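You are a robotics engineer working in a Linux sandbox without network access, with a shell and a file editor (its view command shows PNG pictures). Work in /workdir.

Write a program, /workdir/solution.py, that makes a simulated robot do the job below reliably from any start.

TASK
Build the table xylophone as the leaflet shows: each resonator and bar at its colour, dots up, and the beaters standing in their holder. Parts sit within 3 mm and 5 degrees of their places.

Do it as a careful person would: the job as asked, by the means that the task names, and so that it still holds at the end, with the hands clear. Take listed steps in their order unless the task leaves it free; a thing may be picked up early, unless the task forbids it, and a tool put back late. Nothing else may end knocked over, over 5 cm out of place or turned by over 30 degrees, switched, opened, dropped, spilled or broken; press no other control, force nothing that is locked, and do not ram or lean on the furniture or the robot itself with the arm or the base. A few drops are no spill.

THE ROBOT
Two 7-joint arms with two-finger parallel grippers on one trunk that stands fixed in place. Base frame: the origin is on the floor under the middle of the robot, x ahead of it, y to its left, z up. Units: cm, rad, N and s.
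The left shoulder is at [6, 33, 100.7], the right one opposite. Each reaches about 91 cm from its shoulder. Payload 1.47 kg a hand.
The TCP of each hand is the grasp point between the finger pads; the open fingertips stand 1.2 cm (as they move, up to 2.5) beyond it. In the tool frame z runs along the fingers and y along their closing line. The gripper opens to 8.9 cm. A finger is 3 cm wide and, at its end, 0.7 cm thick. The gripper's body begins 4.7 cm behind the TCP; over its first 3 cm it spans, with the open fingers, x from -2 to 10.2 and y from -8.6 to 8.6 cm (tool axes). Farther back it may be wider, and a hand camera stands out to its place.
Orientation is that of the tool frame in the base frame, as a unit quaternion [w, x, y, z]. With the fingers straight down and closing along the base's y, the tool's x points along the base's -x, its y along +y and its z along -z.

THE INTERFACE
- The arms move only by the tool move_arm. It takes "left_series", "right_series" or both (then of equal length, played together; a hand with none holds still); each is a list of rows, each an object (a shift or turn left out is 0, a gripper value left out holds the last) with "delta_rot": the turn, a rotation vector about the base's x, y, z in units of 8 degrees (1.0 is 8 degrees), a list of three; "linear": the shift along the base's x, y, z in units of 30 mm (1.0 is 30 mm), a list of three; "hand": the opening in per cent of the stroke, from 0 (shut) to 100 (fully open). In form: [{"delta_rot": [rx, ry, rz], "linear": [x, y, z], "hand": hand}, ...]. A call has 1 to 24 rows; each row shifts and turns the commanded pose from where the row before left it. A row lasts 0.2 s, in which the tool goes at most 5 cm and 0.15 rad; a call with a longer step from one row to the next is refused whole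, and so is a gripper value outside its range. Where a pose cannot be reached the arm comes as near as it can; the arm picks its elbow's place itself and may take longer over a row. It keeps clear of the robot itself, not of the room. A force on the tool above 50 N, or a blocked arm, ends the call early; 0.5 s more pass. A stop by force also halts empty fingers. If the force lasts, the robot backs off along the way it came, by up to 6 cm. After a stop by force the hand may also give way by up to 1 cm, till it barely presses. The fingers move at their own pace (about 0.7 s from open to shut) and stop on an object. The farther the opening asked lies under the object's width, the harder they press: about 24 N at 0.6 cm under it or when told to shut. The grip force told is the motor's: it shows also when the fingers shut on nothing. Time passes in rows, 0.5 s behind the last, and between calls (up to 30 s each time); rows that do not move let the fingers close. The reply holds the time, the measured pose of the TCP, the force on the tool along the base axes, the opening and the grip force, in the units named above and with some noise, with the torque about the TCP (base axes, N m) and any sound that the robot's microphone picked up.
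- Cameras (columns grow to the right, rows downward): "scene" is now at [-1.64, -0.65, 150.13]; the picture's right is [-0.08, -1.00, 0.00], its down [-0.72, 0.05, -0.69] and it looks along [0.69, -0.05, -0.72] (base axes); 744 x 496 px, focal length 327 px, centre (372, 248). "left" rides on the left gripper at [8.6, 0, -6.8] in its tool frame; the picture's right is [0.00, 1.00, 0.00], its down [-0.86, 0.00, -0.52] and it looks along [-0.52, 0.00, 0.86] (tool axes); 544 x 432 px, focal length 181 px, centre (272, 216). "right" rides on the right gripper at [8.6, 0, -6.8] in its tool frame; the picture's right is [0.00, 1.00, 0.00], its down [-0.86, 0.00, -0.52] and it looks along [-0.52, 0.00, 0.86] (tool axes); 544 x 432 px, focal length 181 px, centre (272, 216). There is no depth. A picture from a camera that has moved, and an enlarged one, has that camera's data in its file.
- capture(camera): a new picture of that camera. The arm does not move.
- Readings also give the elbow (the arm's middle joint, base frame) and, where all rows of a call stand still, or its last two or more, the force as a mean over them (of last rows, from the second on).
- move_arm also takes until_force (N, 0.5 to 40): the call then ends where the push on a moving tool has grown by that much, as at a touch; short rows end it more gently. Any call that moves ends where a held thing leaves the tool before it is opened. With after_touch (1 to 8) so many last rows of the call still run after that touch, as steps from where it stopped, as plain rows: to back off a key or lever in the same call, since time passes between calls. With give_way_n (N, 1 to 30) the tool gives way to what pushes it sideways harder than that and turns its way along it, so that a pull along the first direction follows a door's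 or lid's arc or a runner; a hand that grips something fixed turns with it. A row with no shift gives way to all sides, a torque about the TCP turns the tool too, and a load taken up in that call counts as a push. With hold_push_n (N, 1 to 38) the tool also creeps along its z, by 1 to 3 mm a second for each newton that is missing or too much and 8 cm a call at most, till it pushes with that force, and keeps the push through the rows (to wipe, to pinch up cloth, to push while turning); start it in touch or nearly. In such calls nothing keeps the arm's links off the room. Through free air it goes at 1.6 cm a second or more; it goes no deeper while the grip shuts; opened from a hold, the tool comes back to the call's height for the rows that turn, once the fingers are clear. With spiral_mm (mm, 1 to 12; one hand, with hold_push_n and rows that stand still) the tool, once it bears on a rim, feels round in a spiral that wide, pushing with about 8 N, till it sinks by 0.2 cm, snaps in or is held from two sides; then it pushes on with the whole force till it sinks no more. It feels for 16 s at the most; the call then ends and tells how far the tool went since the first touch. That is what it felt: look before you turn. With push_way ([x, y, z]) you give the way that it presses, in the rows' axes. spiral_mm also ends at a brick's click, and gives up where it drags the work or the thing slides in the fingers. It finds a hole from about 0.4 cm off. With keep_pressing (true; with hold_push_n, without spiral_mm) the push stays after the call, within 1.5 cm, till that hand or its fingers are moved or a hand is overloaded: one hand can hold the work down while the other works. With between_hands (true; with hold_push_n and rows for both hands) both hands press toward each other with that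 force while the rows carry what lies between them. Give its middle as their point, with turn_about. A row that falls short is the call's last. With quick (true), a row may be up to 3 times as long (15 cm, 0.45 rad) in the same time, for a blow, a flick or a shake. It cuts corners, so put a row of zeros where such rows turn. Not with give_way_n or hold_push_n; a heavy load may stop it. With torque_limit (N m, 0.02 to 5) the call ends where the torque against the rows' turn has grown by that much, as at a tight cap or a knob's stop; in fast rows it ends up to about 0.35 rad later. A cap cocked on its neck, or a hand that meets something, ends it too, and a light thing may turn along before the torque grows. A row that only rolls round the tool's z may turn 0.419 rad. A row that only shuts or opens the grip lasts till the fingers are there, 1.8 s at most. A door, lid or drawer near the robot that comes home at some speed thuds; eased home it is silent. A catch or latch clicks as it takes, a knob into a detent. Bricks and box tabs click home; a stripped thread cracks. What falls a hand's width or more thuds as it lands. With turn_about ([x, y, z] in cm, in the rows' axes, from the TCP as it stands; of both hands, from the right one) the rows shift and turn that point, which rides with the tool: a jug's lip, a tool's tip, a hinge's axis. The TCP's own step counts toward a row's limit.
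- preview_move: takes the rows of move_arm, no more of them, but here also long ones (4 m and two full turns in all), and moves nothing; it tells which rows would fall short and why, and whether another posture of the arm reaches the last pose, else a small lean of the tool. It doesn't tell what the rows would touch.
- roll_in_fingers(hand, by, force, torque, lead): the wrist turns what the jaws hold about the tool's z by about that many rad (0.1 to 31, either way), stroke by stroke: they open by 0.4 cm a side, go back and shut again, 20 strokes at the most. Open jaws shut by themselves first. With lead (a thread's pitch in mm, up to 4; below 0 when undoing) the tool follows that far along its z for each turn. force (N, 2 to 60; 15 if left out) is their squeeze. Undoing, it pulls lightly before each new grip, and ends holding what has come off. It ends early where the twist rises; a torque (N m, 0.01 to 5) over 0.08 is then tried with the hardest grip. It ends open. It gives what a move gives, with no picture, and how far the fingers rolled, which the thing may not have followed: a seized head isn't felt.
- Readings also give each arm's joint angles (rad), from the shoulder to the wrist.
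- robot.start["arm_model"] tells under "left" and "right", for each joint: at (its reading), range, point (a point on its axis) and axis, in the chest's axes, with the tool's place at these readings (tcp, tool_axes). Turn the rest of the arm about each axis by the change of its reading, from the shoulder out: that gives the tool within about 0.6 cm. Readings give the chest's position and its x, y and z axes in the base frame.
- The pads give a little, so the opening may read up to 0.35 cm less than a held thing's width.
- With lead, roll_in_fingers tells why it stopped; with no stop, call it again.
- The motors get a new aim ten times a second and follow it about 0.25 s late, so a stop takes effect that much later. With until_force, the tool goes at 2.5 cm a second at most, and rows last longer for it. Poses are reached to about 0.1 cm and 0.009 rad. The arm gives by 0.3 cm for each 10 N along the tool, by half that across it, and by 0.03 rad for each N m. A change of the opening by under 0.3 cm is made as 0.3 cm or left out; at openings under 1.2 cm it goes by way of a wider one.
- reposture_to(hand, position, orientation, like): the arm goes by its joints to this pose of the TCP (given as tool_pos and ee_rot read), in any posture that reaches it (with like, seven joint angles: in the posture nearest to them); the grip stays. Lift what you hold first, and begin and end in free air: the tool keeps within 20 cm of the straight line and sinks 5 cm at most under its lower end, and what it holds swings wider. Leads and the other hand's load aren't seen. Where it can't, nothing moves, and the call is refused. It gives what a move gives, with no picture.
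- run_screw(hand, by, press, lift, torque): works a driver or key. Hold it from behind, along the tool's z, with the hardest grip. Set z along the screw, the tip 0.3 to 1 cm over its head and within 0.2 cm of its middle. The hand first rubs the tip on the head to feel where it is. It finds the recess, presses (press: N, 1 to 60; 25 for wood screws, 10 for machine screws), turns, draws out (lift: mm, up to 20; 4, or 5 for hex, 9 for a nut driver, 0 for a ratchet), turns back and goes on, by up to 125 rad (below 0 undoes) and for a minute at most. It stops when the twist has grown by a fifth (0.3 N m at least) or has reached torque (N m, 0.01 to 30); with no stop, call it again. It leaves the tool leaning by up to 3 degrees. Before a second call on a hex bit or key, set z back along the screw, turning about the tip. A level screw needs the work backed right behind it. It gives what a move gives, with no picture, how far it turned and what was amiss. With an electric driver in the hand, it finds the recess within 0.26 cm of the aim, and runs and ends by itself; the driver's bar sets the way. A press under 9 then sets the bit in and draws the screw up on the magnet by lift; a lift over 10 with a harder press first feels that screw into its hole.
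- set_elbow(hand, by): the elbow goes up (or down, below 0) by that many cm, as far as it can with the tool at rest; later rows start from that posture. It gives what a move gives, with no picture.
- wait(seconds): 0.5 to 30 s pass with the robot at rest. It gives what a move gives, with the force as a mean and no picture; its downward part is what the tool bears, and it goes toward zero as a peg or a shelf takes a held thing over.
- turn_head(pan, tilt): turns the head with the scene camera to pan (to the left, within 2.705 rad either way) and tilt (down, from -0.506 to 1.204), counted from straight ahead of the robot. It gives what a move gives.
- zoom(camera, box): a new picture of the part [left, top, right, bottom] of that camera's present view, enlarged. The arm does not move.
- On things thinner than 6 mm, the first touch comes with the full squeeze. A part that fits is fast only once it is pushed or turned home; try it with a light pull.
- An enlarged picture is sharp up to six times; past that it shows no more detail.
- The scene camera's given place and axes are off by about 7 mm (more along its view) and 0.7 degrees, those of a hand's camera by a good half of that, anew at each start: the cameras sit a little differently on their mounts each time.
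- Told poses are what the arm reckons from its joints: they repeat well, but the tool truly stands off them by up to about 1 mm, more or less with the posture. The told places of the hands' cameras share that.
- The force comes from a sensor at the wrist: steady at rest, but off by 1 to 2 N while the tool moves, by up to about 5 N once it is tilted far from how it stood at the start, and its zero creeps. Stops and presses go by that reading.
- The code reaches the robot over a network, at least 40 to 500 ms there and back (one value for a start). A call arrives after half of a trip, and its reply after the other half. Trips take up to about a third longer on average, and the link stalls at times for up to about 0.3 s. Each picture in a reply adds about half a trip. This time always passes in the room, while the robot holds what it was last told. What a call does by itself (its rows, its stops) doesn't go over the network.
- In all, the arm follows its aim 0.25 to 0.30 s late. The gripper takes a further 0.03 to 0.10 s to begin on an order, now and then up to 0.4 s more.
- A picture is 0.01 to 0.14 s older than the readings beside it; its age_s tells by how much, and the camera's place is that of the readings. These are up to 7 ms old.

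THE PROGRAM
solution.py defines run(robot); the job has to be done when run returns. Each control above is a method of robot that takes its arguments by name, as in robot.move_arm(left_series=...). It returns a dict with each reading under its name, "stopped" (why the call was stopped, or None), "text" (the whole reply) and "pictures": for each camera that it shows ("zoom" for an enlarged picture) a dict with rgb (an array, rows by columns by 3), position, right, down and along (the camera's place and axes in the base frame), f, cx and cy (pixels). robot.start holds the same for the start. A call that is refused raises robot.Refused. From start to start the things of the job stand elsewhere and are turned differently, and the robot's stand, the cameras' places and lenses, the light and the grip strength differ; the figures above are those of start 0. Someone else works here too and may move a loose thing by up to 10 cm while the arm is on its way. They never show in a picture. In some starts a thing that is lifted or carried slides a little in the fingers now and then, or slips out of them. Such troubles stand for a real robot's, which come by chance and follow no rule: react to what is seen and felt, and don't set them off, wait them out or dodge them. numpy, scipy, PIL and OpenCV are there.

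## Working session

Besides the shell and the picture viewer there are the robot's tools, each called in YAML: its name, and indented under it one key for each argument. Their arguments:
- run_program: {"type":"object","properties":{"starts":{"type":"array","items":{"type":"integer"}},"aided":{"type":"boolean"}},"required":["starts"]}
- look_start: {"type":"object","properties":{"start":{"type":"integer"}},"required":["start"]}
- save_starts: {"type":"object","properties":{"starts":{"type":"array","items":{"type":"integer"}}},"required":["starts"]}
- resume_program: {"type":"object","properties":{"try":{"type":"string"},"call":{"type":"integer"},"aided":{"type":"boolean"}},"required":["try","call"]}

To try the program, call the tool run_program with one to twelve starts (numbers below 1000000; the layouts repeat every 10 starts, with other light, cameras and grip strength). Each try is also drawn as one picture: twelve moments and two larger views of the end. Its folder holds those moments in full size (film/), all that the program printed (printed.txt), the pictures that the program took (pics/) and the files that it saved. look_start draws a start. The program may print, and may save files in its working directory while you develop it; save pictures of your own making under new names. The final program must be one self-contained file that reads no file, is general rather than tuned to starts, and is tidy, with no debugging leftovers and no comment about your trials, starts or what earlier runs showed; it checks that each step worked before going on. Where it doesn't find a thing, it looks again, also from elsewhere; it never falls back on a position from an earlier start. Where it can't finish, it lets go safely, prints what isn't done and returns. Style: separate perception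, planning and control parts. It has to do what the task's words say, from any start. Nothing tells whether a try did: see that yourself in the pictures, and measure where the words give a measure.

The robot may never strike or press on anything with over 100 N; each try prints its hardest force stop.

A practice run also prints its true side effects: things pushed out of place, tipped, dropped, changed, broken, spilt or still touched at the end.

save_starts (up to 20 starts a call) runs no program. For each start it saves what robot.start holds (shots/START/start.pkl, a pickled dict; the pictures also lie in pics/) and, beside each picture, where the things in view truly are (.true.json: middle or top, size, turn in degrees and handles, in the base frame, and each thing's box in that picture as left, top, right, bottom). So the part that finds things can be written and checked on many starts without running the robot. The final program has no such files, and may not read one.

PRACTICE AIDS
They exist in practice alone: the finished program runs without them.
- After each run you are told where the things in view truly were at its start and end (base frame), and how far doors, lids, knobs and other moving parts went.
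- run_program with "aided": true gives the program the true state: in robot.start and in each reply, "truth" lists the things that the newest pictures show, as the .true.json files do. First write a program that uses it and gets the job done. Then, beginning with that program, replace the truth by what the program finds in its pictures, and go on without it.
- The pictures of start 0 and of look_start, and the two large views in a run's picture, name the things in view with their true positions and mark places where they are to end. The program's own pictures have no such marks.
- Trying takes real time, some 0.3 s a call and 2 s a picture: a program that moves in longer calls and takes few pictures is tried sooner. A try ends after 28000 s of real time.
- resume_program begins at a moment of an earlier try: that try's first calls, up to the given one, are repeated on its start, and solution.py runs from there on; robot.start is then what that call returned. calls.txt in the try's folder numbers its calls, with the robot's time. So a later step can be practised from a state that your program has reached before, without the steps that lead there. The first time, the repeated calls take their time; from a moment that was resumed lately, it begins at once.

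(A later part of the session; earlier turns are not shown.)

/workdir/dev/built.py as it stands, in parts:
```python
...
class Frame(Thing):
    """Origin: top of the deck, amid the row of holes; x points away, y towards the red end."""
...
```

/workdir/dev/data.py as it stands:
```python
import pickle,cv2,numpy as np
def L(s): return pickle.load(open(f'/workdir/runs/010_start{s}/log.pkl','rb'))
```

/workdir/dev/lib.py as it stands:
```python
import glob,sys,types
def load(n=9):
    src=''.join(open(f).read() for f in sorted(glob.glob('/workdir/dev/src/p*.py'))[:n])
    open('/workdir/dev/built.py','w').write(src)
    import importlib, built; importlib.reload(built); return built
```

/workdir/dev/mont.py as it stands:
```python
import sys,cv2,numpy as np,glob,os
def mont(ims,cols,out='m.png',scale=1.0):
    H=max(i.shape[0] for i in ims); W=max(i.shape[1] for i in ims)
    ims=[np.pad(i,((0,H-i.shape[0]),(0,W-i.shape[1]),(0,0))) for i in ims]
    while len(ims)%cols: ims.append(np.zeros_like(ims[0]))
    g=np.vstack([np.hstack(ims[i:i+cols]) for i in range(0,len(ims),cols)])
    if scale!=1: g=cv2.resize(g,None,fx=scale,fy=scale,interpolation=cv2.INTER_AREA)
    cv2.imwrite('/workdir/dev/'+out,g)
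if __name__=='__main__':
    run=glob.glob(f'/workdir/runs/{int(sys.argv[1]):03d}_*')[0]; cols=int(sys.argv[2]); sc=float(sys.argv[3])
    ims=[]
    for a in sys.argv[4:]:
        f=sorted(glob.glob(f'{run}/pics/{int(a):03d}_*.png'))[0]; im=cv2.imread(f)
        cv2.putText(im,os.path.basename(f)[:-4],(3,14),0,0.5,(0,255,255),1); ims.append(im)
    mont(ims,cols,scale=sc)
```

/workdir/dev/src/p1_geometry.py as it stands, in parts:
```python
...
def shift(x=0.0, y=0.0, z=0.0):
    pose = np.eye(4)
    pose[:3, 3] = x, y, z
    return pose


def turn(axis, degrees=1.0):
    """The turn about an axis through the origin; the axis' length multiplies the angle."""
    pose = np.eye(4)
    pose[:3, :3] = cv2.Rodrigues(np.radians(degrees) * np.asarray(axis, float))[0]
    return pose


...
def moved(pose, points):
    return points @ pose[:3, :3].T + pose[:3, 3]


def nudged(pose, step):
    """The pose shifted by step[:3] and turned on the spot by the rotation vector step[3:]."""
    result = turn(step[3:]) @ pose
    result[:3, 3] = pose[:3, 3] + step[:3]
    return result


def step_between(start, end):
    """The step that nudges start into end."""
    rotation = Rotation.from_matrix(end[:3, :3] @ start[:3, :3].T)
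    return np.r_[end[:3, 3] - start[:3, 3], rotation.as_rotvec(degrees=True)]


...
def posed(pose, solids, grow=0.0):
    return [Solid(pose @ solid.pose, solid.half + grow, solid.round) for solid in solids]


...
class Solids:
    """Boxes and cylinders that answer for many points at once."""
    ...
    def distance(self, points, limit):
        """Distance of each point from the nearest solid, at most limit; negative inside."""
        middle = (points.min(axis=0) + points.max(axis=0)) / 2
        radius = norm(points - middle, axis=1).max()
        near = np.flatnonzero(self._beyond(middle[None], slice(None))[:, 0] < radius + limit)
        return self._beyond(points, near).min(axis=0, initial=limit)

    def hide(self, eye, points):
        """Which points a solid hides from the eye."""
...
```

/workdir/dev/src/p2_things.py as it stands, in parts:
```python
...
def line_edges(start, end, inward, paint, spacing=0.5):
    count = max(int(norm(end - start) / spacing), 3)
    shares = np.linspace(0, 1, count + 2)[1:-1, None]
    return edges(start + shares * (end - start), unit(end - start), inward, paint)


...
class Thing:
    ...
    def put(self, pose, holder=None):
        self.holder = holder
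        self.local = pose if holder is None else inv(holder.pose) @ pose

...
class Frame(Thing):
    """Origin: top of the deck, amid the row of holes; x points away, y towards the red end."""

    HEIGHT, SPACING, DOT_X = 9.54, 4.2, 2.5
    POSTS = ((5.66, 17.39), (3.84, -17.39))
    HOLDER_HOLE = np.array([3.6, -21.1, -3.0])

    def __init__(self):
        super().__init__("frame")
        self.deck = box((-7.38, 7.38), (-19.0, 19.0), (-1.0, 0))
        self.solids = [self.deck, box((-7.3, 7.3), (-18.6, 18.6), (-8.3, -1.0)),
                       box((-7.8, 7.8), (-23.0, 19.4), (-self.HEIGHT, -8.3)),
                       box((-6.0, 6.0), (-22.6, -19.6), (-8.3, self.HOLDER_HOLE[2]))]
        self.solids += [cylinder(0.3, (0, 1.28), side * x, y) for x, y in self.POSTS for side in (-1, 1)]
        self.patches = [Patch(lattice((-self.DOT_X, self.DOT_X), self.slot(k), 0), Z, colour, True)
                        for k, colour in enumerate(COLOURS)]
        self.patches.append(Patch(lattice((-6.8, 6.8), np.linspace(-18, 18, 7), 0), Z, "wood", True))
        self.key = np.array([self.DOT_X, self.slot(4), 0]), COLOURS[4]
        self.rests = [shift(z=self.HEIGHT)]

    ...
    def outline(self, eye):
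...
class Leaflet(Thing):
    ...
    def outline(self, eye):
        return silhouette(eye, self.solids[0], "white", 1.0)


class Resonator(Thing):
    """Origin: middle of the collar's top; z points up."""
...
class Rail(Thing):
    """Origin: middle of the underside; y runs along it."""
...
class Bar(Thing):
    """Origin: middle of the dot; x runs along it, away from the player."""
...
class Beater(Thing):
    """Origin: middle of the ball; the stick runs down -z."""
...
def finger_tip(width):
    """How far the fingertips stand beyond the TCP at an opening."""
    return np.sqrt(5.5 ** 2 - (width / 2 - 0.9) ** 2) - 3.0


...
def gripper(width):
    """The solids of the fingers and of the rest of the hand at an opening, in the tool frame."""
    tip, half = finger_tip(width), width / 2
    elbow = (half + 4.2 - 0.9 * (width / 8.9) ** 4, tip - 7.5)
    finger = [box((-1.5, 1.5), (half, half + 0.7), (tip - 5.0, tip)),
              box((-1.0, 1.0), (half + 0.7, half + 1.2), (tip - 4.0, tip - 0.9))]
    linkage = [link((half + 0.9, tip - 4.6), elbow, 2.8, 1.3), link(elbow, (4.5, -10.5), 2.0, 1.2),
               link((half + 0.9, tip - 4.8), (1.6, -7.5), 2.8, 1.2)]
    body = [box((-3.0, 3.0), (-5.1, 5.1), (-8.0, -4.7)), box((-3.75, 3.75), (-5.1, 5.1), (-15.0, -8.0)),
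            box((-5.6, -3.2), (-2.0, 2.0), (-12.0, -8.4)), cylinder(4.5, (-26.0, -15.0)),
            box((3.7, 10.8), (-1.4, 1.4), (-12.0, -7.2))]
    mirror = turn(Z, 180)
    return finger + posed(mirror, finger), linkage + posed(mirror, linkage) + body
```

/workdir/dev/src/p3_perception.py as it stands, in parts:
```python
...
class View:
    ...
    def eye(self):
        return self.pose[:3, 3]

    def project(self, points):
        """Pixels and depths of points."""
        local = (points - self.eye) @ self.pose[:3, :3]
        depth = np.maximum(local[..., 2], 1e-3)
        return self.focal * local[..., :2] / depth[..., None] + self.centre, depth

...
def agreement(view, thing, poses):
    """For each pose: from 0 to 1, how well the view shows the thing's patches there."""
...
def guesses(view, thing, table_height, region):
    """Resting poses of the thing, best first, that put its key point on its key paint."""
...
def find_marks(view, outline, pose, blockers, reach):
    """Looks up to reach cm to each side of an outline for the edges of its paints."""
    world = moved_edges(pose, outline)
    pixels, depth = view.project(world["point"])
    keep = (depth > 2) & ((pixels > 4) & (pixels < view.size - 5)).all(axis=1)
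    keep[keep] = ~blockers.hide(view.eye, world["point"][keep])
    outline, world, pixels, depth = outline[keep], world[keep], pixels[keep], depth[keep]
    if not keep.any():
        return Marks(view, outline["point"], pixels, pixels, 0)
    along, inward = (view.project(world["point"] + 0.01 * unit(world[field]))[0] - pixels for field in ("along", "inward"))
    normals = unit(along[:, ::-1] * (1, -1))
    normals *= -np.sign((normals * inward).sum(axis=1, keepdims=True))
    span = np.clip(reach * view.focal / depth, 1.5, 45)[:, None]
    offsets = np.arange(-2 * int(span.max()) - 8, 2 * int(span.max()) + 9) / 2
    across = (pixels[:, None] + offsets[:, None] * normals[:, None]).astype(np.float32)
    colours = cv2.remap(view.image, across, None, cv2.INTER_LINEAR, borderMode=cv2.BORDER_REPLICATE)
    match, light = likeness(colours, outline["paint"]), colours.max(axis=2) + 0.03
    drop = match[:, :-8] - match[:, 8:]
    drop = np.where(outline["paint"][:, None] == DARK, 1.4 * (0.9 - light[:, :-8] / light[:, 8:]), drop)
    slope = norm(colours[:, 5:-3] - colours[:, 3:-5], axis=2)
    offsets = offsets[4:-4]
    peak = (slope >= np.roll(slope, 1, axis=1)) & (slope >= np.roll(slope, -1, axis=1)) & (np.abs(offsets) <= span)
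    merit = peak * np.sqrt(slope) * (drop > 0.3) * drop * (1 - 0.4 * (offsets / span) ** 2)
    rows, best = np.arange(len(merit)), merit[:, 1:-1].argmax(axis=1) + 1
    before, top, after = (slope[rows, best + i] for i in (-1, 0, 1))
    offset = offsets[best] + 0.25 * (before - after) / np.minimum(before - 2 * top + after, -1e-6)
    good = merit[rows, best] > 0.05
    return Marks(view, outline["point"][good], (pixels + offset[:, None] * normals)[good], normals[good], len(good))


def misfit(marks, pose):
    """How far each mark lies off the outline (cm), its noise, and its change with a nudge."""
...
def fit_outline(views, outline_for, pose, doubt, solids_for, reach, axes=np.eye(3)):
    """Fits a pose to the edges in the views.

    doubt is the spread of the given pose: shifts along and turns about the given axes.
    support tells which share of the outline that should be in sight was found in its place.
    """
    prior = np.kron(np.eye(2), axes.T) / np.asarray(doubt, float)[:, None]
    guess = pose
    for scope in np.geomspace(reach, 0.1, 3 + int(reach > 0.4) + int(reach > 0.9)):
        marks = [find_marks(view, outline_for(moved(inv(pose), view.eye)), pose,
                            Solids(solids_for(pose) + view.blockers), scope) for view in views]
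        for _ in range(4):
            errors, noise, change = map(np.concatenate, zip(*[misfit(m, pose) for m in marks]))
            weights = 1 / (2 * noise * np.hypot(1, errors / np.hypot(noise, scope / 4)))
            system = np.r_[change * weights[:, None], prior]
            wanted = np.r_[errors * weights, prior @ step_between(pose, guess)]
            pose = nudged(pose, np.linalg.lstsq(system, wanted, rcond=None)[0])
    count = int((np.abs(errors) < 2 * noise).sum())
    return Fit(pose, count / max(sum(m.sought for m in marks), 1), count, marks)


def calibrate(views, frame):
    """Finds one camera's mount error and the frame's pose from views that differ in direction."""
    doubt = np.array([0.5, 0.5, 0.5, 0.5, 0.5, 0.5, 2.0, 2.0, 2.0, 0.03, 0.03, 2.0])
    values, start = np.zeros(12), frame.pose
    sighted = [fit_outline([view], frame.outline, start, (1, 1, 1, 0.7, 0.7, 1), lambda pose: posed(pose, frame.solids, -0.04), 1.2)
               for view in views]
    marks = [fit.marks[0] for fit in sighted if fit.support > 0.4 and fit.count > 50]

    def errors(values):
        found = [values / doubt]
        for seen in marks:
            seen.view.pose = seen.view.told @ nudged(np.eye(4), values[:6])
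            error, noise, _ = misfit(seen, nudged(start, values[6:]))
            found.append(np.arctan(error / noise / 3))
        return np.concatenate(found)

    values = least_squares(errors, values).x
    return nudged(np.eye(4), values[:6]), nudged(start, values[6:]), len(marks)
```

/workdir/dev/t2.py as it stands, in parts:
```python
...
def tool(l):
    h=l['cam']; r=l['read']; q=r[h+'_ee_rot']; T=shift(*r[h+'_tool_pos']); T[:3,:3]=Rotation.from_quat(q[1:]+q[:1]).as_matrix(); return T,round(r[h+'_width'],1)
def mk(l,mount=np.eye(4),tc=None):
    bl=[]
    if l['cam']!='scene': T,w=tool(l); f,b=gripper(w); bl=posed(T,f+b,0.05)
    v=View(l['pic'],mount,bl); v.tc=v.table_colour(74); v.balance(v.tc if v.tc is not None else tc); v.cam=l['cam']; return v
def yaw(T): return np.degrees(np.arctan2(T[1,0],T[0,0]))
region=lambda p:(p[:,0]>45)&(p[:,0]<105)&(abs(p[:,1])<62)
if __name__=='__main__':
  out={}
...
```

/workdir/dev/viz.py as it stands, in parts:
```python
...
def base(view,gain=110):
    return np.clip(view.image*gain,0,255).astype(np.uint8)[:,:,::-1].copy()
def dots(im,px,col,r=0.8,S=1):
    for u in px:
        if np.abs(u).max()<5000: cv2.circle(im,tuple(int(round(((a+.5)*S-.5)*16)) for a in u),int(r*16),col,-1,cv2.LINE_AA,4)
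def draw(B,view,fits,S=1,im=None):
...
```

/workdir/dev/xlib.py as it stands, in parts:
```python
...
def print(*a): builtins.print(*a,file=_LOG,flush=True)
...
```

```bash
cd /workdir/dev; cat > t3.py <<'E'
from t2 import *
cal=pickle.load(open('cal.pkl','rb')); ims=[]
for s in range(10,20):
    log=L(s); F=Frame(); P=cal[s]['frame']; V=[mk(l) for l in log[4:]]
    fits=[fit_outline([v],F.outline,P,(1,1,1,0.7,0.7,1),lambda p:posed(p,F.solids,-0.04),1.2) for v in V]
    doubt=np.r_[[.5]*12,2,2,2,.03,.03,2]
    use=[1,2,3,6,7,8]
    def err(x):
        o=[x/doubt]
        for i in use:
            m=fits[i].marks[0]; k=0 if m.view.cam=='left' else 6
            m.view.pose=m.view.told@nudged(np.eye(4),x[k:k+6]); e,n,_=misfit(m,nudged(P,x[12:])); o.append(np.arctan(e/n/3))
        return np.concatenate(o)
    x=least_squares(err,np.zeros(18)).x; Q=nudged(P,x[12:])
    print(s,x[:6],x[6:12],Q[:3,3],round(yaw(Q),2))
    for i,v in enumerate(V):
        k=0 if v.cam=='left' else 6; v.pose=v.told@nudged(np.eye(4),x[k:k+6])
        f=fit_outline([v],F.outline,Q,(1,1,1,0.7,0.7,1),lambda p:posed(p,F.solids,-0.04),.5)
        if s<13: print('    ',i,step_between(Q,f.pose),round(f.support,2),f.count,log[4+i]['pic'].get('age_s'))
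        if s==12 and i in(1,2,3,4): ims.append(viz.draw(B,v,[f],1.2))
mont(ims,2)
E
python3 t3.py
```

```text
10 [ 0.03  0.28  1.06  0.06 -0.29  0.23] [ 0.3  -0.12 -0.14  0.15 -0.21 -0.38] [82.11  2.29 83.54] -1.03
     0 [-0.12 -0.08 -0.09  0.03 -0.15 -0.12] 0.78 204 0.038
     1 [-0.05  0.03  0.01 -0.06 -0.14 -0.03] 0.9 326 0.022
     2 [ 0.02  0.05  0.04 -0.25 -0.01 -0.14] 0.88 340 0.031
     3 [ 0.01 -0.01  0.04 -0.1  -0.28  0.12] 0.99 348 0.015
     4 [ 0.03 -0.05  0.06 -0.13 -0.4  -0.05] 0.87 318 0.031
     5 [ 0.    0.16 -0.02  0.24 -0.14  0.14] 0.7 193 0.019
     6 [-0.02 -0.01 -0.03  0.17  0.05 -0.04] 0.9 357 0.039
     7 [ 0.01  0.02 -0.05  0.08  0.05  0.06] 0.85 306 0.023
     8 [ 0.04 -0.03 -0.04 -0.03  0.01 -0.15] 0.97 369 0.031
     9 [ 0.04  0.03  0.03  0.09 -0.11 -0.02] 0.83 303 0.037
11 [-0.02  0.06  0.51  0.07 -0.42 -0.37] [-0.23 -0.12 -0.51 -0.05 -0.29 -0.08] [82.23  2.49 83.43] -2.18
     0 [ 0.33 -0.13  0.11 -0.08 -0.06  0.02] 0.7 187 0.028
     1 [ 0.01 -0.    0.02  0.11  0.03 -0.05] 0.89 325 0.022
     2 [-0.   -0.02 -0.    0.03 -0.04  0.03] 0.88 344 0.029
     3 [-0.01 -0.02 -0.04  0.21  0.24 -0.08] 0.93 329 0.036
     4 [-0.03  0.07  0.1   0.02  0.03 -0.03] 0.82 299 0.022
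     5 [-0.01  0.25 -0.12  0.25  0.04  0.23] 0.52 145 0.034
     6 [ 0.03 -0.01  0.02 -0.05  0.22  0.11] 0.88 348 0.034
     7 [ 0.02  0.03  0.01 -0.15  0.39  0.01] 0.84 302 0.047
     8 [-0.04  0.03  0.01 -0.03  0.04  0.12] 0.91 349 0.035
     9 [-0.    0.08 -0.06 -0.09  0.09  0.09] 0.72 270 0.017
12 [-0.22 -0.24  0.57 -0.05 -0.01 -0.44] [-0.03  0.1  -0.5   0.51  0.12  0.52] [78.16  2.86 83.33] -3.4
     0 [ 0.1  -0.19 -0.03 -0.28 -0.1  -0.03] 0.75 199 0.093
     1 [-0.07  0.01  0.02 -0.13  0.11  0.25] 0.99 357 0.091
     2 [ 0.    0.05 -0.08 -0.28  0.02  0.08] 0.9 329 0.109
     3 [ 0.06  0.04 -0.03 -0.01  0.07  0.26] 1.0 343 0.11
     4 [ 0.09  0.13  0.01 -0.18 -0.03  0.27] 0.84 304 0.114
     5 [0. 0. 0. 0. 0. 0.] 0.0 0 0.095
     6 [0. 0. 0. 0. 0. 0.] 0.0 0 0.107
     7 [0. 0. 0. 0. 0. 0.] 0.0 0 0.121
     8 [0. 0. 0. 0. 0. 0.] 0.0 0 0.088
     9 [0. 0. 0. 0. 0. 0.] 0.0 0 0.116
13 [ 0.11 -0.21  0.4   0.43  0.38  0.06] [ 0.2   0.03 -0.52 -0.29 -0.23 -0.09] [78.82  1.06 83.45] 5.13
14 [ 0.19  0.39 -0.02 -0.16 -0.03 -0.27] [ 0.12 -0.01 -0.15  0.06  0.16 -0.04] [83.42  2.1  83.39] -1.39
15 [ 0.1   0.08 -0.48  0.11 -0.43 -0.3 ] [-0.09  0.24 -0.31  0.36  0.16 -0.16] [77.16  1.03 83.48] 0.58
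16 [ 0.07 -0.04  0.56 -0.36 -0.04 -0.16] [ 0.37  0.4   0.39 -0.1  -0.18  0.21] [78.63  1.11 83.52] 1.58
17 [-0.3  -0.21 -0.13  0.65 -0.21 -0.35] [ 0.24  0.24  0.68  0.02 -0.12  0.04] [78.77  2.76 83.42] -0.1
18 [-0.42  0.13  0.32 -0.02 -0.09 -0.01] [-0.05 -0.1   0.85 -0.29 -0.09  0.33] [77.91  0.67 83.51] 1.35
19 [ 0.27 -0.01  0.38  0.05 -0.24 -0.23] [ 0.19 -0.09 -0.58  0.17 -0.48 -0.03] [82.5   2.32 83.36] 10.11
```

View /workdir/dev/m.png

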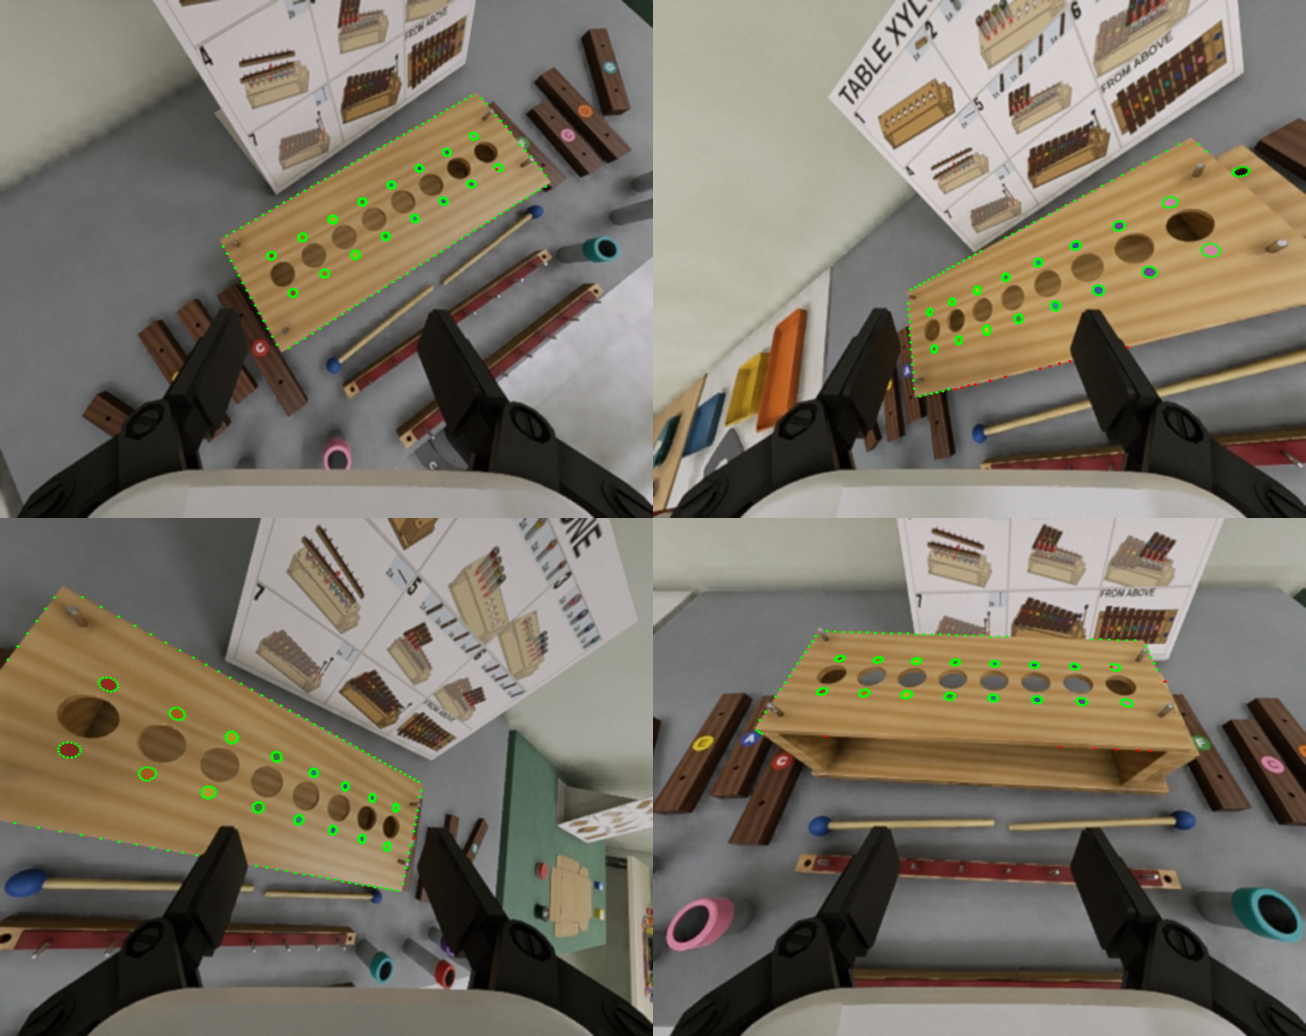

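```bash
cd /workdir/dev; sed -i 's/box((3.7, 10.8), (-1.4, 1.4), (-12.0, -7.2))\]/box((3.7, 10.8), (-1.4, 1.4), (-12.0, -7.0))]/' src/p2_things.py
sed -i 's/bl=posed(T,f+b,0.05)/bl=posed(T,f+b[:-1],0.05)/' t2.py
cat > t4.py <<'E'
from t2 import *
cal=pickle.load(open('cal.pkl','rb')); ims=[]
def fing(w,g):
    tip=finger_tip(w)+g[0]; h=w/2+g[1]; E=[]
    for s in(-1,1):
        A=lambda x,y,z:np.array([x,s*y,z])
        E+=[line_edges(A(-1.5-g[2],h,tip-3.0),A(-1.5-g[2],h,tip-0.2),A(1,1,0),'dark',0.2),line_edges(A(-1.3,h,tip),A(1.3,h,tip),A(0,1,-1),'dark',0.2),
            line_edges(A(1.5+g[2],h+.1,tip),A(1.5+g[2],h+0.6,tip),A(-1,0,-1),'dark',0.1),line_edges(A(1.5+g[2],h+.7+g[3],tip-.1),A(1.5+g[2],h+0.7+g[3],tip-.9),A(-1,-1,0),'dark',0.15)]
    return np.concatenate(E)
far=Solids([box((0,1),(0,1),(-900,-899))])
R=[]
for s in range(10,20):
    log=L(s); F=Frame(); P=cal[s]['frame']; V=[mk(l) for l in log[4:]]
    fits=[fit_outline([v],F.outline,P,(1,1,1,0.7,0.7,1),lambda p:posed(p,F.solids,-0.04),1.2) for v in V]
    doubt=np.r_[[.5]*12,2,2,2,.03,.03,2]; use=[1,2,3,4,6,7,8,9]
    P=P.copy(); P[2,3]=83.54
    def err(x):
        o=[x/doubt,[x[14]/0.01]]
        for i in use:
            m=fits[i].marks[0]; k=0 if m.view.cam=='left' else 6
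            m.view.pose=m.view.told@nudged(np.eye(4),x[k:k+6]); e,n,_=misfit(m,nudged(P,x[12:])); o.append(np.arctan(e/n/3)*(m.points[:,2]>-0.5))
        return np.concatenate(o)
    x=least_squares(err,np.zeros(18)).x; Q=nudged(P,x[12:])
    for i,v in enumerate(V):
        k=0 if v.cam=='left' else 6; v.pose=v.told@nudged(np.eye(4),x[k:k+6]); T,w=tool(log[4+i]); w=log[4+i]['read'][v.cam+'_width']
        if i in (0,1,5,6):
            E=fing(w,np.zeros(4)); m=find_marks(v,E,T,far,0.35); e,n,c=misfit(m,T)
            grp=[(abs(m.points[:,0]+1.5)<1e-6),(abs(m.points[:,0])<1.4),(m.points[:,0]>1.49)&(m.points[:,2]>finger_tip(w)-.01),(m.points[:,0]>1.49)&(m.points[:,2]<finger_tip(w)-.01)]
            r=[np.median(e[g&(m.points[:,1]*sg>0)]) for g in grp for sg in(-1,1)]; R.append(r)
            if i in(0,5): print(s,v.cam,np.array(r))
            if s in(10,15) and i in(0,5):
                im=cv2.resize(viz.base(v),None,fx=3,fy=3,interpolation=cv2.INTER_CUBIC); viz.dots(im,m.pixels,(0,255,0),S=3); viz.dots(im,v.project(moved(T,E['point']))[0],(0,0,255),S=3); ims.append(im[720:1080,500:1150])
        if i in(2,4,9) and s<13:
            m=fits[i].marks[0]; f=fit_outline([v],F.outline,Q,(1,1,1,0.05,0.05,1),lambda p:posed(p,F.solids,-0.04),.3); m=find_marks(v,F.outline(moved(inv(Q),v.eye)),f.pose,Solids(v.blockers),0.4); e,n,c=misfit(m,f.pose); p=m.points
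            print('   deck',[round(float(np.median(e[g])),3) if g.any() else None for g in (p[:,0]>7.3,(p[:,0]<-7.3)&(p[:,2]<-.9),(p[:,0]<-7.3)&(p[:,2]>-.1),p[:,1]>18.9,abs(p[:,1]+19)<.01,abs(abs(p[:,0])-2.5)<.6)])
print(np.nanmean(R,0),np.nanstd(R,0)); mont(ims,2)
E
python3 t4.py 2>&1 | grep -v Warn
```

```text
  return _methods._mean(a, axis=axis, dtype=dtype,
  ret = ret.dtype.type(ret / rcount)
10 left [ 0.03 -0.01 -0.06 -0.08 -0.16 -0.15 -0.02  0.03]
   deck [-0.004, -0.055, None, -0.03, -0.015, -0.019]
   deck [0.051, -0.291, None, -0.052, -0.03, -0.012]
10 right [-0.2   0.08 -0.22  0.09 -0.11 -0.03  0.24 -0.05]
   deck [0.001, -0.277, None, -0.007, -0.031, -0.021]
11 left [ 0.02 -0.15 -0.13 -0.25 -0.2  -0.16  0.03  0.16]
   deck [-0.008, -0.047, None, 0.009, -0.038, -0.032]
   deck [-0.023, -0.291, None, -0.002, 0.083, -0.025]
11 right [ 0.1  -0.27 -0.01 -0.36 -0.19 -0.29 -0.05  0.26]
   deck [-0.003, -0.273, None, -0.003, -0.011, -0.037]
12 left [ 0.24 -0.21  0.17 -0.33 -0.17 -0.25 -0.23  0.19]
   deck [0.011, None, 0.207, -0.066, 0.028, -0.032]
   deck [0.017, -0.19, None, -0.021, 0.197, -0.026]
12 right [-0.06  0.04 -0.2  -0.09 -0.24 -0.25  0.06 -0.06]
   deck [0.001, -0.236, None, 0.015, -0.089, -0.031]
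13 left [-0.06  0.01 -0.16 -0.11 -0.15 -0.19  0.07  0.02]
13 right [-0.22  0.16 -0.36  0.06 -0.27 -0.21  0.16 -0.18]
14 left [ 0.02 -0.05 -0.15 -0.21 -0.23 -0.26 -0.01  0.06]
14 right [-0.09  0.05 -0.25 -0.09 -0.25 -0.25  0.07 -0.07]
15 left [ 0.04 -0.07 -0.19 -0.31 -0.35   nan -0.08 -0.03]
15 right [-0.09  0.08 -0.32 -0.17   nan   nan -0.08 -0.15]
16 left [ 0.05 -0.12 -0.06 -0.22 -0.18 -0.18 -0.02  0.13]
16 right [ 0.05 -0.08 -0.06 -0.22 -0.17 -0.2  -0.02  0.09]
17 left [ 0.09 -0.16 -0.02 -0.23 -0.17 -0.16 -0.08  0.14]
17 right [-0.16  0.03 -0.25 -0.03 -0.17 -0.12  0.19 -0.  ]
18 left [-0.17  0.08 -0.23  0.02 -0.12 -0.11  0.17 -0.04]
18 right [-0.02 -0.06 -0.13 -0.15 -0.15 -0.13  0.07  0.09]
19 left [-0.02 -0.09 -0.07 -0.16 -0.13 -0.15  0.01  0.08]
19 right [-0.27  0.1  -0.32  0.07 -0.17 -0.08  0.29 -0.11]
[-0.02 -0.03 -0.13 -0.13 -0.19 -0.18  0.03  0.03] [0.11 0.1  0.11 0.12 0.07 0.09 0.12 0.1 ]
```

View /workdir/dev/m.png

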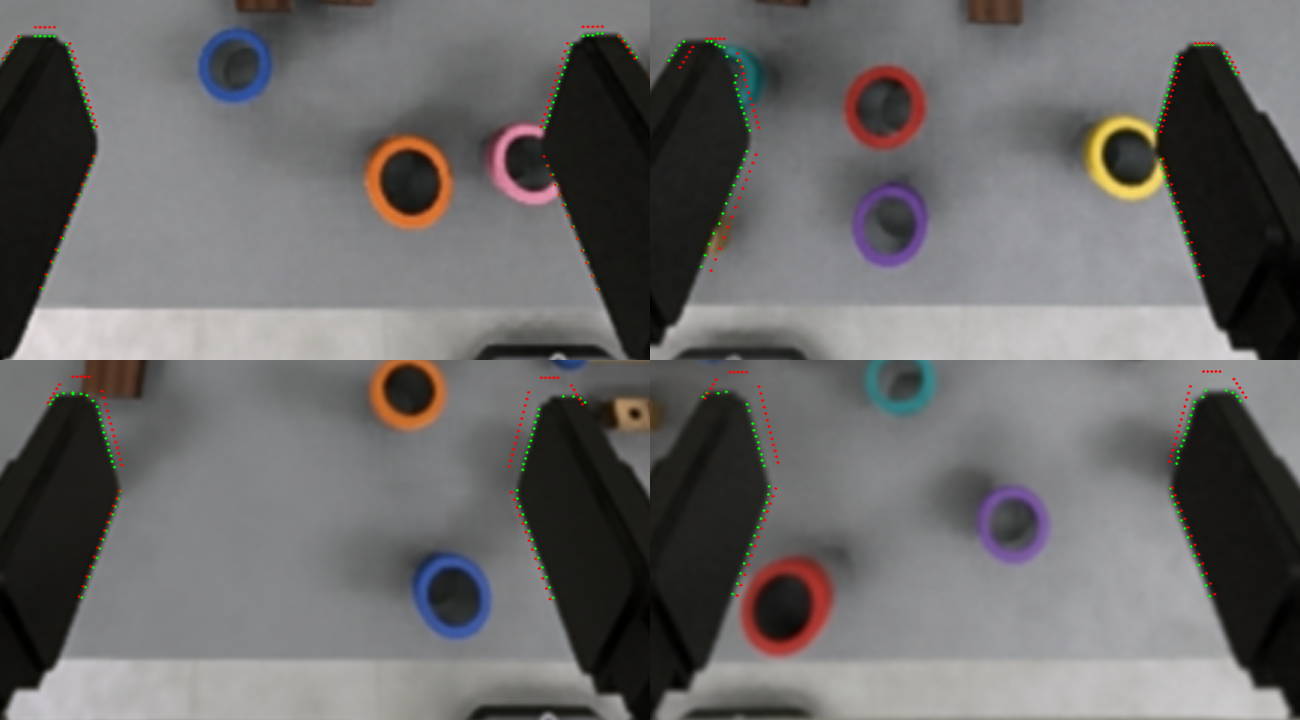

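```bash
cd /workdir/dev; cat > t5.py <<'E'
from t2 import *
exec(open('t4.py').read().split("far=")[0].split("ims=[]")[1])
cal=pickle.load(open('cal.pkl','rb')); far=Solids([box((0,1),(0,1),(-900,-899))])
D=[]
for s in range(10,20):
    log=L(s); F=Frame(); P=cal[s]['frame']; V=[mk(l,cal[s][l['cam']]) for l in log[4:]]
    fits=[fit_outline([v],F.outline,P,(1,1,1,0.7,0.7,1),lambda p:posed(p,F.solids,-0.04),1.2) for v in V]
    fm=[]
    for i in (0,4,5,9):
        v=V[i]; T,w=tool(log[4+i]); w=log[4+i]['read'][v.cam+'_width']; E=fing(w,np.array([-.1,0,0,0]))
        f=fit_outline([v],lambda e:E,T,(.5,.5,.5,.5,.5,.5),lambda p:[box((0,1),(0,1),(-900,-899))],0.6) if not v.blockers.clear() else 0
        fm.append((f.marks[0],T,w))
    D.append((P,fits,fm))
def one(d,g,hz=None,use=(1,2,3,6,7,8)):
    P,fits,fm=d; P=P.copy(); P[2,3]=83.44
    def err(x):
        o=[x/np.r_[[.5]*12,2,2,2,.03,.03,2],[x[14]/(0.01 if hz else 10)]]
        def setp(v): k=0 if v.cam=='left' else 6; v.pose=v.told@nudged(np.eye(4),x[k:k+6])
        for i in use:
            m=fits[i].marks[0]; setp(m.view); e,n,_=misfit(m,nudged(P,x[12:])); o.append(np.arctan(e/n/3)*(m.points[:,2]>-0.5))
        for m,T,w in fm:
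            setp(m.view); p=m.points.copy(); p[:,2]+=g[0]+.1; p[:,1]+=np.sign(p[:,1])*(g[1]+g[3]*(abs(p[:,1])>w/2+.65)); p[:,0]+=np.sign(p[:,0])*g[2]*(abs(p[:,0])>1.49)
            e,n,_=misfit(m._replace(points=p),T); o.append(np.arctan(e/n/3)*1.5)
        return np.concatenate(o)
    return least_squares(err,np.zeros(18))
g=np.array([-0.1,0,0,0])
r=least_squares(lambda g:np.concatenate([one(d,g,1).fun for d in D]),g,diff_step=None,x_scale=0.1,max_nfev=6,jac=lambda g:(lambda f0:np.array([(np.concatenate([one(d,g+0.02*e,1).fun for d in D])-f0)/0.02 for e in np.eye(4)]).T)(np.concatenate([one(d,g,1).fun for d in D])))
print(r.x)
for d in D:
    x=one(d,r.x).x; print(x[:6],x[6:12],83.44+x[14], 'one-hand', 83.44+one(d,r.x,use=(1,2,3)).x[14],83.44+one(d,r.x,use=(6,7,8)).x[14], 'one view',83.44+one(d,r.x,use=(2,)).x[14],83.44+one(d,r.x,use=(7,)).x[14])
E
time python3 t5.py 2>&1 | grep -v Warn
```

```text
[-0.11  0.03 -0.02  0.06]
[-0.02  0.17  1.01 -0.22 -0.13  0.15] [ 0.47 -0.06 -0.15  0.2  -0.44 -0.52] 83.55664299482409 one-hand 83.62284334557236 83.48776501869801 one view 83.63721128327732 83.54973107143675
[-0.2  -0.    0.58  0.07 -0.28  0.04] [-0.53 -0.05 -0.44  0.18  0.08  0.32] 83.38599097634498 one-hand 83.3753499031003 83.38711383307103 one view 83.39477619018949 83.2805889957405
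[-0.36 -0.16  0.46 -0.08  0.22 -0.37] [ 0.06  0.15 -0.58  0.41 -0.13  0.54] 83.38002343975893 one-hand 83.37452280088087 83.38807420221707 one view 83.44417295996199 83.30190574831451
[ 0.13 -0.2   0.38  0.4   0.45 -0.09] [ 0.52 -0.1  -0.48 -0.58 -0.71 -0.28] 83.46188955961952 one-hand 83.4148074933308 83.54475674981026 one view 83.45231521672738 83.68971795181348
[ 0.18  0.36  0.01 -0.16  0.01 -0.35] [ 0.3  -0.13 -0.11 -0.12 -0.1  -0.22] 83.37497332303381 one-hand 83.3746899858456 83.3797208496109 one view 83.38701865132039 83.48565649505531
[-0.02 -0.12 -0.34  0.01 -0.33 -0.25] [-0.02 -0.05 -0.16  0.07  0.04 -0.1 ] 83.40125087809835 one-hand 83.39344777254897 83.4019963902899 one view 83.37570482568061 83.46413636731847
[-0.01 -0.1   0.61 -0.38  0.01 -0.11] [ 0.26  0.31  0.42 -0.15 -0.01  0.27] 83.48936150476662 one-hand 83.50955764095386 83.46350745738957 one view 83.53801777351472 83.43559181293297
[-0.41 -0.22 -0.17  0.54 -0.01 -0.3 ] [ 0.3   0.28  0.64 -0.01 -0.25  0.08] 83.4384967197166 one-hand 83.47227581783716 83.39892901758483 one view 83.4373169973028 83.46260327198425
[-0.3   0.14  0.32  0.05 -0.31 -0.03] [-0.1  -0.11  0.87 -0.26  0.01  0.33] 83.49330636963757 one-hand 83.48756566063024 83.50780355215416 one view 83.44706008511986 83.51060972662746
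[ 0.22  0.04  0.3  -0.01 -0.11 -0.22] [ 0.35 -0.01 -0.62  0.17 -0.76 -0.13] 83.39165055312473 one-hand 83.36783957389503 83.44770627387614 one view 83.4170400527168 83.4650585696484
real	1m7.584s
user	2m6.161s
sys	0m0.423s
```

```bash
cd /workdir/dev; python3 - <<'E'
import re
p='src/p2_things.py'; s=open(p).read()
s=s.replace("HEIGHT, SPACING, DOT_X = 9.54, 4.2, 2.5","HEIGHT, SPACING, DOT_X = 9.44, 4.2, 2.5").replace("(-19.0, 19.0), (-1.0, 0))","(-19.0, 19.0), (-0.62, 0))").replace("(-18.6, 18.6), (-8.3, -1.0))","(-18.6, 18.6), (-8.3, -0.62))")
s+='''
def finger_outline(width):
    """The edges of the finger pads that the hand's own camera sees, in the tool frame."""
    tip, inner, outer = finger_tip(width) - 0.11, width / 2 + 0.03, width / 2 + 0.79
    lines = [((-1.48, inner, tip - 3.0), (-1.48, inner, tip - 0.2), (1, 1, 0)),
             ((-1.3, inner, tip), (1.3, inner, tip), (0, 1, -1)),
             ((1.48, inner + 0.1, tip), (1.48, outer - 0.15, tip), (-1, 0, -1)),
             ((1.48, outer, tip - 0.1), (1.48, outer, tip - 0.8), (-1, -1, 0))]
    return np.concatenate([line_edges(*np.array(line) * (1, side, 1), "dark", 0.15)
                           for line in lines for side in (-1, 1)])

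'''
open(p,'w').write(s)
p='src/p3_perception.py'; s=open(p).read()
s=s[:s.index("def calibrate(")]+'''def calibrate(sightings, frame_pose, frame_doubt):
    """One camera's mount error and the frame's pose, from marks on the frame and the fingers.

    Each sighting is marks with the pose of what they lie on, or with None for the frame.
    """
    doubt = np.r_[[0.5] * 6, frame_doubt]

    def errors(values):
        found = [values / doubt]
        for marks, pose in sightings:
            marks.view.pose = marks.view.told @ nudged(np.eye(4), values[:6])
            error, noise, _ = misfit(marks, nudged(frame_pose, values[6:]) if pose is None else pose)
            found.append(np.arctan(error / noise / 3))
        return np.concatenate(found)

    values = least_squares(errors, np.zeros(12), x_scale=doubt).x
    return nudged(np.eye(4), values[:6]), nudged(frame_pose, values[6:])

'''
s=s.replace("keep[keep] = ~blockers.hide(view.eye, world[\"point\"][keep])","if blockers:\n        keep[keep] = ~Solids(blockers).hide(view.eye, world[\"point\"][keep])").replace("Solids(solids_for(pose) + view.blockers), scope)","solids_for(pose, view), scope)")
open(p,'w').write(s)
E
cat > t6.py <<'E'
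from t2 import *
import sys
def own(th): return lambda p,v:posed(p,th.solids,-0.04)+v.blockers
def ffit(v,F,P):
    g=guesses(v,F,P[2,3]-F.HEIGHT,lambda p:norm(p[:,:2]-P[:2,3],axis=1)<14)[0]
    return fit_outline([v],F.outline,g[1],(1,1,1,0.7,0.7,2),own(F),0.8)
out={}
for s in range(10,20):
    log=L(s); V=[mk(l) for l in log]; F=Frame()
    g=max((guesses(V[2],F,h,region)[:1] for h in np.arange(66,83,2.0)),key=lambda g:g[0][0] if g else 0)[0]
    f=fit_outline([V[2]],F.outline,g[1],(2,2,2,0.5,0.5,3),own(F),1.0); P=shift(*f.pose[:3,3])@turn(Z,yaw(f.pose)); out[s]={}; Ps=[]
    for cam,idx in (('left',[5,6,7]),('right',[10,11,12])):
        S=[]
        for i in idx:
            v=V[i]; f=ffit(v,F,P); S.append((f.marks[0],None)); T,w=tool(log[i]); E=finger_outline(w)
            ff=fit_outline([v],lambda e:E,T,(.5,.5,.5,.5,.5,.5),lambda p,v:[],1.0); S.append((ff.marks[0],T))
            if f.support<.6 or ff.support<.6: print('weak',s,i,f.support,ff.support)
        P=shift(*f.pose[:3,3])@turn(Z,yaw(f.pose))
        m,P=calibrate(S,P,(2,2,2,.03,.03,2)); out[s][cam]=m; Ps.append(P)
    P=nudged(Ps[0],step_between(*Ps)/2); out[s]['frame']=P
    f=fit_outline([V[2]],F.outline,g[1],(2,2,2,0.7,0.7,3),own(F),1.0)
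    out[s]['scene'],_=calibrate([(f.marks[0],None)],P,[1e-3]*6)
    print(s,step_between(*Ps),P[:3,3],step_between(np.eye(4),out[s]['scene']))
pickle.dump(out,open('cal.pkl','wb'))
E
time python3 t6.py
cat > t7.py <<'E'
from t2 import *
cal=pickle.load(open('cal.pkl','rb'))
def own(th): return lambda p,v:posed(p,th.solids,-0.04)+v.blockers
def things(): return [Resonator(k) for k in range(8)]+[Bar(k) for k in range(8)]+[Rail(0),Rail(1),Beater(0),Beater(1)]
if __name__=='__main__':
  res={}
  for s in range(10,20):
    log=L(s); V=[mk(l,cal[s]['scene']) for l in log[1:4]]; h=cal[s]['frame'][2,3]-9.44; t=time.time()
    truth={t['name'].replace(' dot',''):t for t in json.load(open(f'../shots/{s}/pics/000_scene.true.json'))['things']}
    T=things(); o=[]; fits=[]
    for i,th in enumerate(T):
        G=sorted(((sc,p,v) for v in V for sc,p in guesses(v,th,h,region)[:300]),key=lambda g:-g[0])
        if th.name.endswith('2'): S=Solids(posed(T[i-1].pose,T[i-1].solids)); G=[g for g in G if S.distance(moved(g[1],th.key[0][None]),5)[0]>0.8]
        sc,p,v=G[0]; rival=next((g[0] for g in G if norm(g[1][:3,3]-p[:3,3])>2.5),0)
        f=fit_outline([v],th.outline,p,(1,1,.03,.1,.1,5),own(th),0.7); th.put(f.pose); fits.append(f)
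        a=agreement(v,th,f.pose[None])[0]
        d=f.pose[:2,3]-truth[th.name]['centre'][:2] if th.name in truth else np.zeros(2)
        o.append(f"{th.name[:3]}{th.name.split()[-1][0]} {sc:.2f}/{rival:.2f} a{a:.2f} s{f.support:.2f} e{norm(d):.1f}")
    print(s,round(time.time()-t,1),' | '.join(o) if s<13 else [x for x in o if float(x.split()[2][1:])<0.8 or float(x.split()[3][1:])<0.6 or float(x.split()[4][1:])>0.45])
    res[s]=[th.pose for th in T]
    if s==13: mont([viz.draw(B,v,fits) for v in V],2,scale=0.9)
  pickle.dump(res,open('lay.pkl','wb'))
E
time python3 t7.py
```

```text
10 [-0.14 -0.16 -0.12 -0.01  0.01 -0.01] [82.05  2.25 83.58] [ 0.37  0.25  0.09 -0.72  0.05 -0.39]
11 [ 0.1   0.17 -0.01 -0.01 -0.    0.02] [82.28  2.57 83.41] [-0.28  0.13  0.28 -0.68 -0.07  0.92]
12 [ 0.1  -0.34  0.03 -0.02  0.   -0.52] [78.09  2.87 83.4 ] [ 0.34  0.17 -0.8  -0.09  0.46  0.29]
weak 13 6 0.13438735177865613 0.9285714285714286
13 [-0.02 -0.07  0.07 -0.   -0.    0.17] [78.79  1.   83.52] [ 0.31 -0.47  0.19  0.76  0.08  0.13]
14 [-0.08 -0.01  0.02  0.01  0.    0.16] [83.44  2.07 83.38] [ 0.18  0.    0.03 -0.07  0.31  0.91]
15 [ 0.07 -0.07  0.    0.01 -0.01 -0.38] [77.3   1.05 83.43] [ 0.17  0.26  0.12  0.03  0.27 -0.34]
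16 [ 0.05  0.   -0.05 -0.   -0.   -0.16] [78.69  1.15 83.51] [ 0.57  0.12 -0.43  0.01  0.86  0.43]
17 [-0.01 -0.18 -0.08 -0.01 -0.   -0.14] [78.75  2.79 83.45] [-0.08 -0.35  0.31  0.7  -0.    0.29]
18 [ 0.05  0.14  0.01 -0.01  0.    0.16] [77.9   0.69 83.51] [-0.41  0.44  0.22  0.2  -0.59 -0.19]
weak 19 6 0.38482384823848237 0.9285714285714286
19 [ 0.02 -0.07  0.03 -0.01 -0.   -0.04] [82.43  2.33 83.44] [ 0.35 -0.17  0.76 -0.21 -0.17 -0.3 ]
10 7.8 redr 1.03/1.03 a0.94 s0.10 e3.6 | orar 1.03/0.97 a0.85 s0.10 e2.3 | yelr 1.03/0.94 a0.79 s0.07 e2.2 | grer 1.03/0.95 a0.91 s0.06 e1.8 | tear 1.03/1.03 a0.85 s0.09 e0.9 | blur 1.03/0.94 a0.85 s0.11 e0.3 | purr 1.03/0.94 a0.85 s0.11 e0.3 | pinr 1.03/0.85 a0.96 s0.14 e0.0 | redb 1.03/0.75 a1.03 s0.94 e0.0 | orab 0.99/0.75 a0.99 s0.91 e0.2 | yelb 1.03/0.45 a0.99 s0.96 e0.0 | greb 0.88/0.61 a0.99 s0.93 e0.2 | teab 0.86/0.68 a1.03 s0.99 e0.3 | blub 0.80/0.69 a1.03 s1.00 e0.0 | purb 0.62/0.53 a1.03 s0.98 e0.0 | pinb 1.03/0.54 a1.03 s1.00 e0.0 | pin1 1.03/1.03 a1.03 s0.62 e0.0 | pin2 1.03/0.75 a1.02 s0.61 e0.0 | bea1 1.03/1.03 a1.03 s0.79 e0.0 | bea2 1.03/0.74 a1.03 s0.75 e0.0
11 7.9 redr 1.03/0.94 a0.85 s0.05 e3.4 | orar 1.03/0.95 a0.85 s0.08 e2.3 | yelr 1.02/0.92 a0.94 s0.08 e1.8 | grer 1.03/0.94 a0.85 s0.08 e1.7 | tear 1.03/1.02 a0.87 s0.11 e1.0 | blur 1.02/0.96 a0.85 s0.17 e2.9 | purr 1.00/0.94 a0.79 s0.11 e0.6 | pinr 1.03/0.85 a0.88 s0.14 e0.0 | redb 1.03/0.76 a1.03 s0.95 e0.1 | orab 0.99/0.81 a0.99 s0.92 e0.1 | yelb 1.03/0.42 a1.03 s1.00 e0.0 | greb 0.78/0.61 a1.03 s0.96 e0.1 | teab 0.96/0.62 a1.03 s0.99 e0.1 | blub 0.80/0.74 a1.03 s1.00 e0.0 | purb 0.72/0.42 a1.03 s0.98 e0.0 | pinb 1.03/0.61 a1.03 s0.95 e0.0 | pin1 1.03/1.03 a1.03 s0.61 e0.0 | pin2 1.03/0.69 a1.02 s0.58 e0.0 | bea1 1.03/1.03 a1.03 s0.87 e0.0 | bea2 1.03/0.77 a1.03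 s0.79 e0.0
12 7.1 redr 1.03/0.94 a0.85 s0.06 e3.6 | orar 1.03/0.96 a0.79 s0.09 e2.5 | yelr 0.99/0.92 a0.85 s0.06 e1.9 | grer 1.03/0.94 a0.93 s0.08 e1.7 | tear 1.03/1.03 a0.92 s0.12 e0.8 | blur 1.03/0.94 a0.94 s0.19 e2.2 | purr 1.03/0.94 a0.85 s0.12 e0.2 | pinr 1.03/0.85 a0.96 s0.10 e0.0 | redb 1.03/0.65 a1.03 s0.93 e0.2 | orab 1.03/0.74 a1.01 s0.99 e0.1 | yelb 1.03/0.38 a1.03 s1.00 e0.2 | greb 0.85/0.31 a1.03 s1.00 e0.1 | teab 0.73/0.54 a1.03 s1.00 e0.0 | blub 0.89/0.69 a1.03 s1.00 e0.2 | purb 0.62/0.61 a1.03 s0.93 e0.0 | pinb 1.03/0.56 a1.03 s0.97 e0.0 | pin1 1.03/1.02 a1.03 s0.59 e0.0 | pin2 1.02/0.69 a1.03 s0.63 e0.0 | bea1 1.03/1.03 a1.03 s0.60 e0.0 | bea2 1.03/0.74 a1.03 s0.70 e0.0
13 7.3 ['redr 1.03/0.94 a0.85 s0.08 e3.7', 'orar 1.03/1.03 a1.03 s0.10 e2.8', 'yelr 1.03/0.94 a0.94 s0.10 e2.5', 'grer 1.03/1.01 a0.85 s0.06 e1.1', 'tear 1.03/1.02 a0.85 s0.08 e0.8', 'blur 1.03/0.94 a0.91 s0.10 e0.6', 'purr 1.00/0.94 a0.90 s0.12 e0.3', 'pinr 1.03/0.85 a0.94 s0.11 e0.0', 'teab 0.68/0.63 a0.61 s0.20 e22.0', 'pin2 1.02/0.71 a1.02 s0.57 e0.0']
14 7.0 ['redr 1.03/0.97 a0.85 s0.10 e3.3', 'orar 1.03/0.94 a0.87 s0.11 e2.3', 'yelr 1.03/0.91 a0.85 s0.08 e1.8', 'grer 1.03/0.94 a0.85 s0.08 e1.5', 'tear 1.03/0.97 a0.85 s0.15 e2.2', 'blur 1.03/0.95 a0.85 s0.15 e0.3', 'purr 1.03/0.94 a0.94 s0.11 e0.3', 'pinr 1.03/0.90 a0.94 s0.14 e0.0', 'pin1 1.02/1.01 a1.02 s0.59 e0.0', 'pin2 1.01/0.68 a1.01 s0.52 e0.0']
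15 8.1 ['redr 1.03/1.00 a0.85 s0.06 e3.3', 'orar 1.03/0.95 a0.94 s0.11 e2.7', 'yelr 1.03/0.94 a0.85 s0.07 e2.2', 'grer 1.03/0.94 a0.88 s0.08 e1.7', 'tear 1.03/1.03 a0.37 s0.08 e0.8', 'blur 1.03/0.94 a0.85 s0.10 e0.2', 'purr 1.03/0.94 a0.94 s0.09 e0.4', 'pinr 1.03/0.85 a0.94 s0.12 e0.0', 'pin2 1.03/0.70 a1.03 s0.59 e0.0']
16 7.3 ['redr 1.03/0.94 a0.94 s0.07 e3.2', 'orar 1.03/1.03 a0.94 s0.07 e2.8', 'yelr 1.01/0.90 a0.94 s0.07 e2.5', 'grer 1.03/1.02 a0.94 s0.08 e1.9', 'tear 1.03/0.94 a0.92 s0.12 e0.6', 'blur 1.03/0.94 a0.85 s0.12 e0.5', 'purr 1.03/0.94 a0.85 s0.11 e0.4', 'pinr 1.03/0.93 a0.85 s0.11 e0.0', 'pin2 1.03/0.69 a1.03 s0.57 e0.0']
17 8.1 ['redr 1.03/0.99 a0.92 s0.07 e3.5', 'orar 1.03/1.00 a0.94 s0.11 e2.5', 'yelr 1.03/0.95 a0.86 s0.08 e2.0', 'grer 1.03/0.94 a0.94 s0.08 e1.7', 'tear 1.03/0.96 a0.92 s0.08 e1.0', 'blur 1.03/0.98 a0.94 s0.15 e0.5', 'purr 1.03/0.91 a0.94 s0.10 e2.0', 'pinr 1.03/0.94 a0.94 s0.11 e0.0', 'purb 0.68/0.61 a0.68 s0.10 e0.0', 'pin1 1.02/1.00 a1.03 s0.59 e0.0']
18 8.2 ['redr 1.03/0.98 a0.94 s0.07 e3.3', 'orar 1.03/0.98 a0.92 s0.10 e2.8', 'yelr 1.03/0.94 a0.94 s0.07 e2.3', 'grer 1.03/0.99 a0.85 s0.08 e1.7', 'tear 1.03/0.96 a0.90 s0.07 e1.7', 'blur 1.03/0.94 a0.85 s0.12 e0.3', 'purr 1.03/0.94 a0.87 s0.10 e0.6', 'pinr 1.03/0.85 a0.93 s0.14 e0.0', 'pin2 1.01/0.71 a1.03 s0.59 e0.0']
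19 7.0 ['redr 1.03/0.94 a0.90 s0.07 e3.4', 'orar 1.03/0.95 a0.92 s0.08 e2.5', 'yelr 1.01/0.94 a0.85 s0.07 e1.9', 'grer 1.03/0.95 a0.85 s0.08 e1.5', 'tear 1.03/0.96 a0.85 s0.10 e0.6', 'blur 1.03/0.94 a0.85 s0.10 e0.3', 'purr 1.03/0.91 a0.94 s0.10 e0.3', 'pinr 1.03/0.94 a0.94 s0.14 e0.0', 'pin2 1.02/0.73 a1.03 s0.59 e0.0']
real	0m18.245s
user	0m20.966s
sys	0m0.581s

real	1m16.343s
user	1m14.569s
sys	0m2.068s
```

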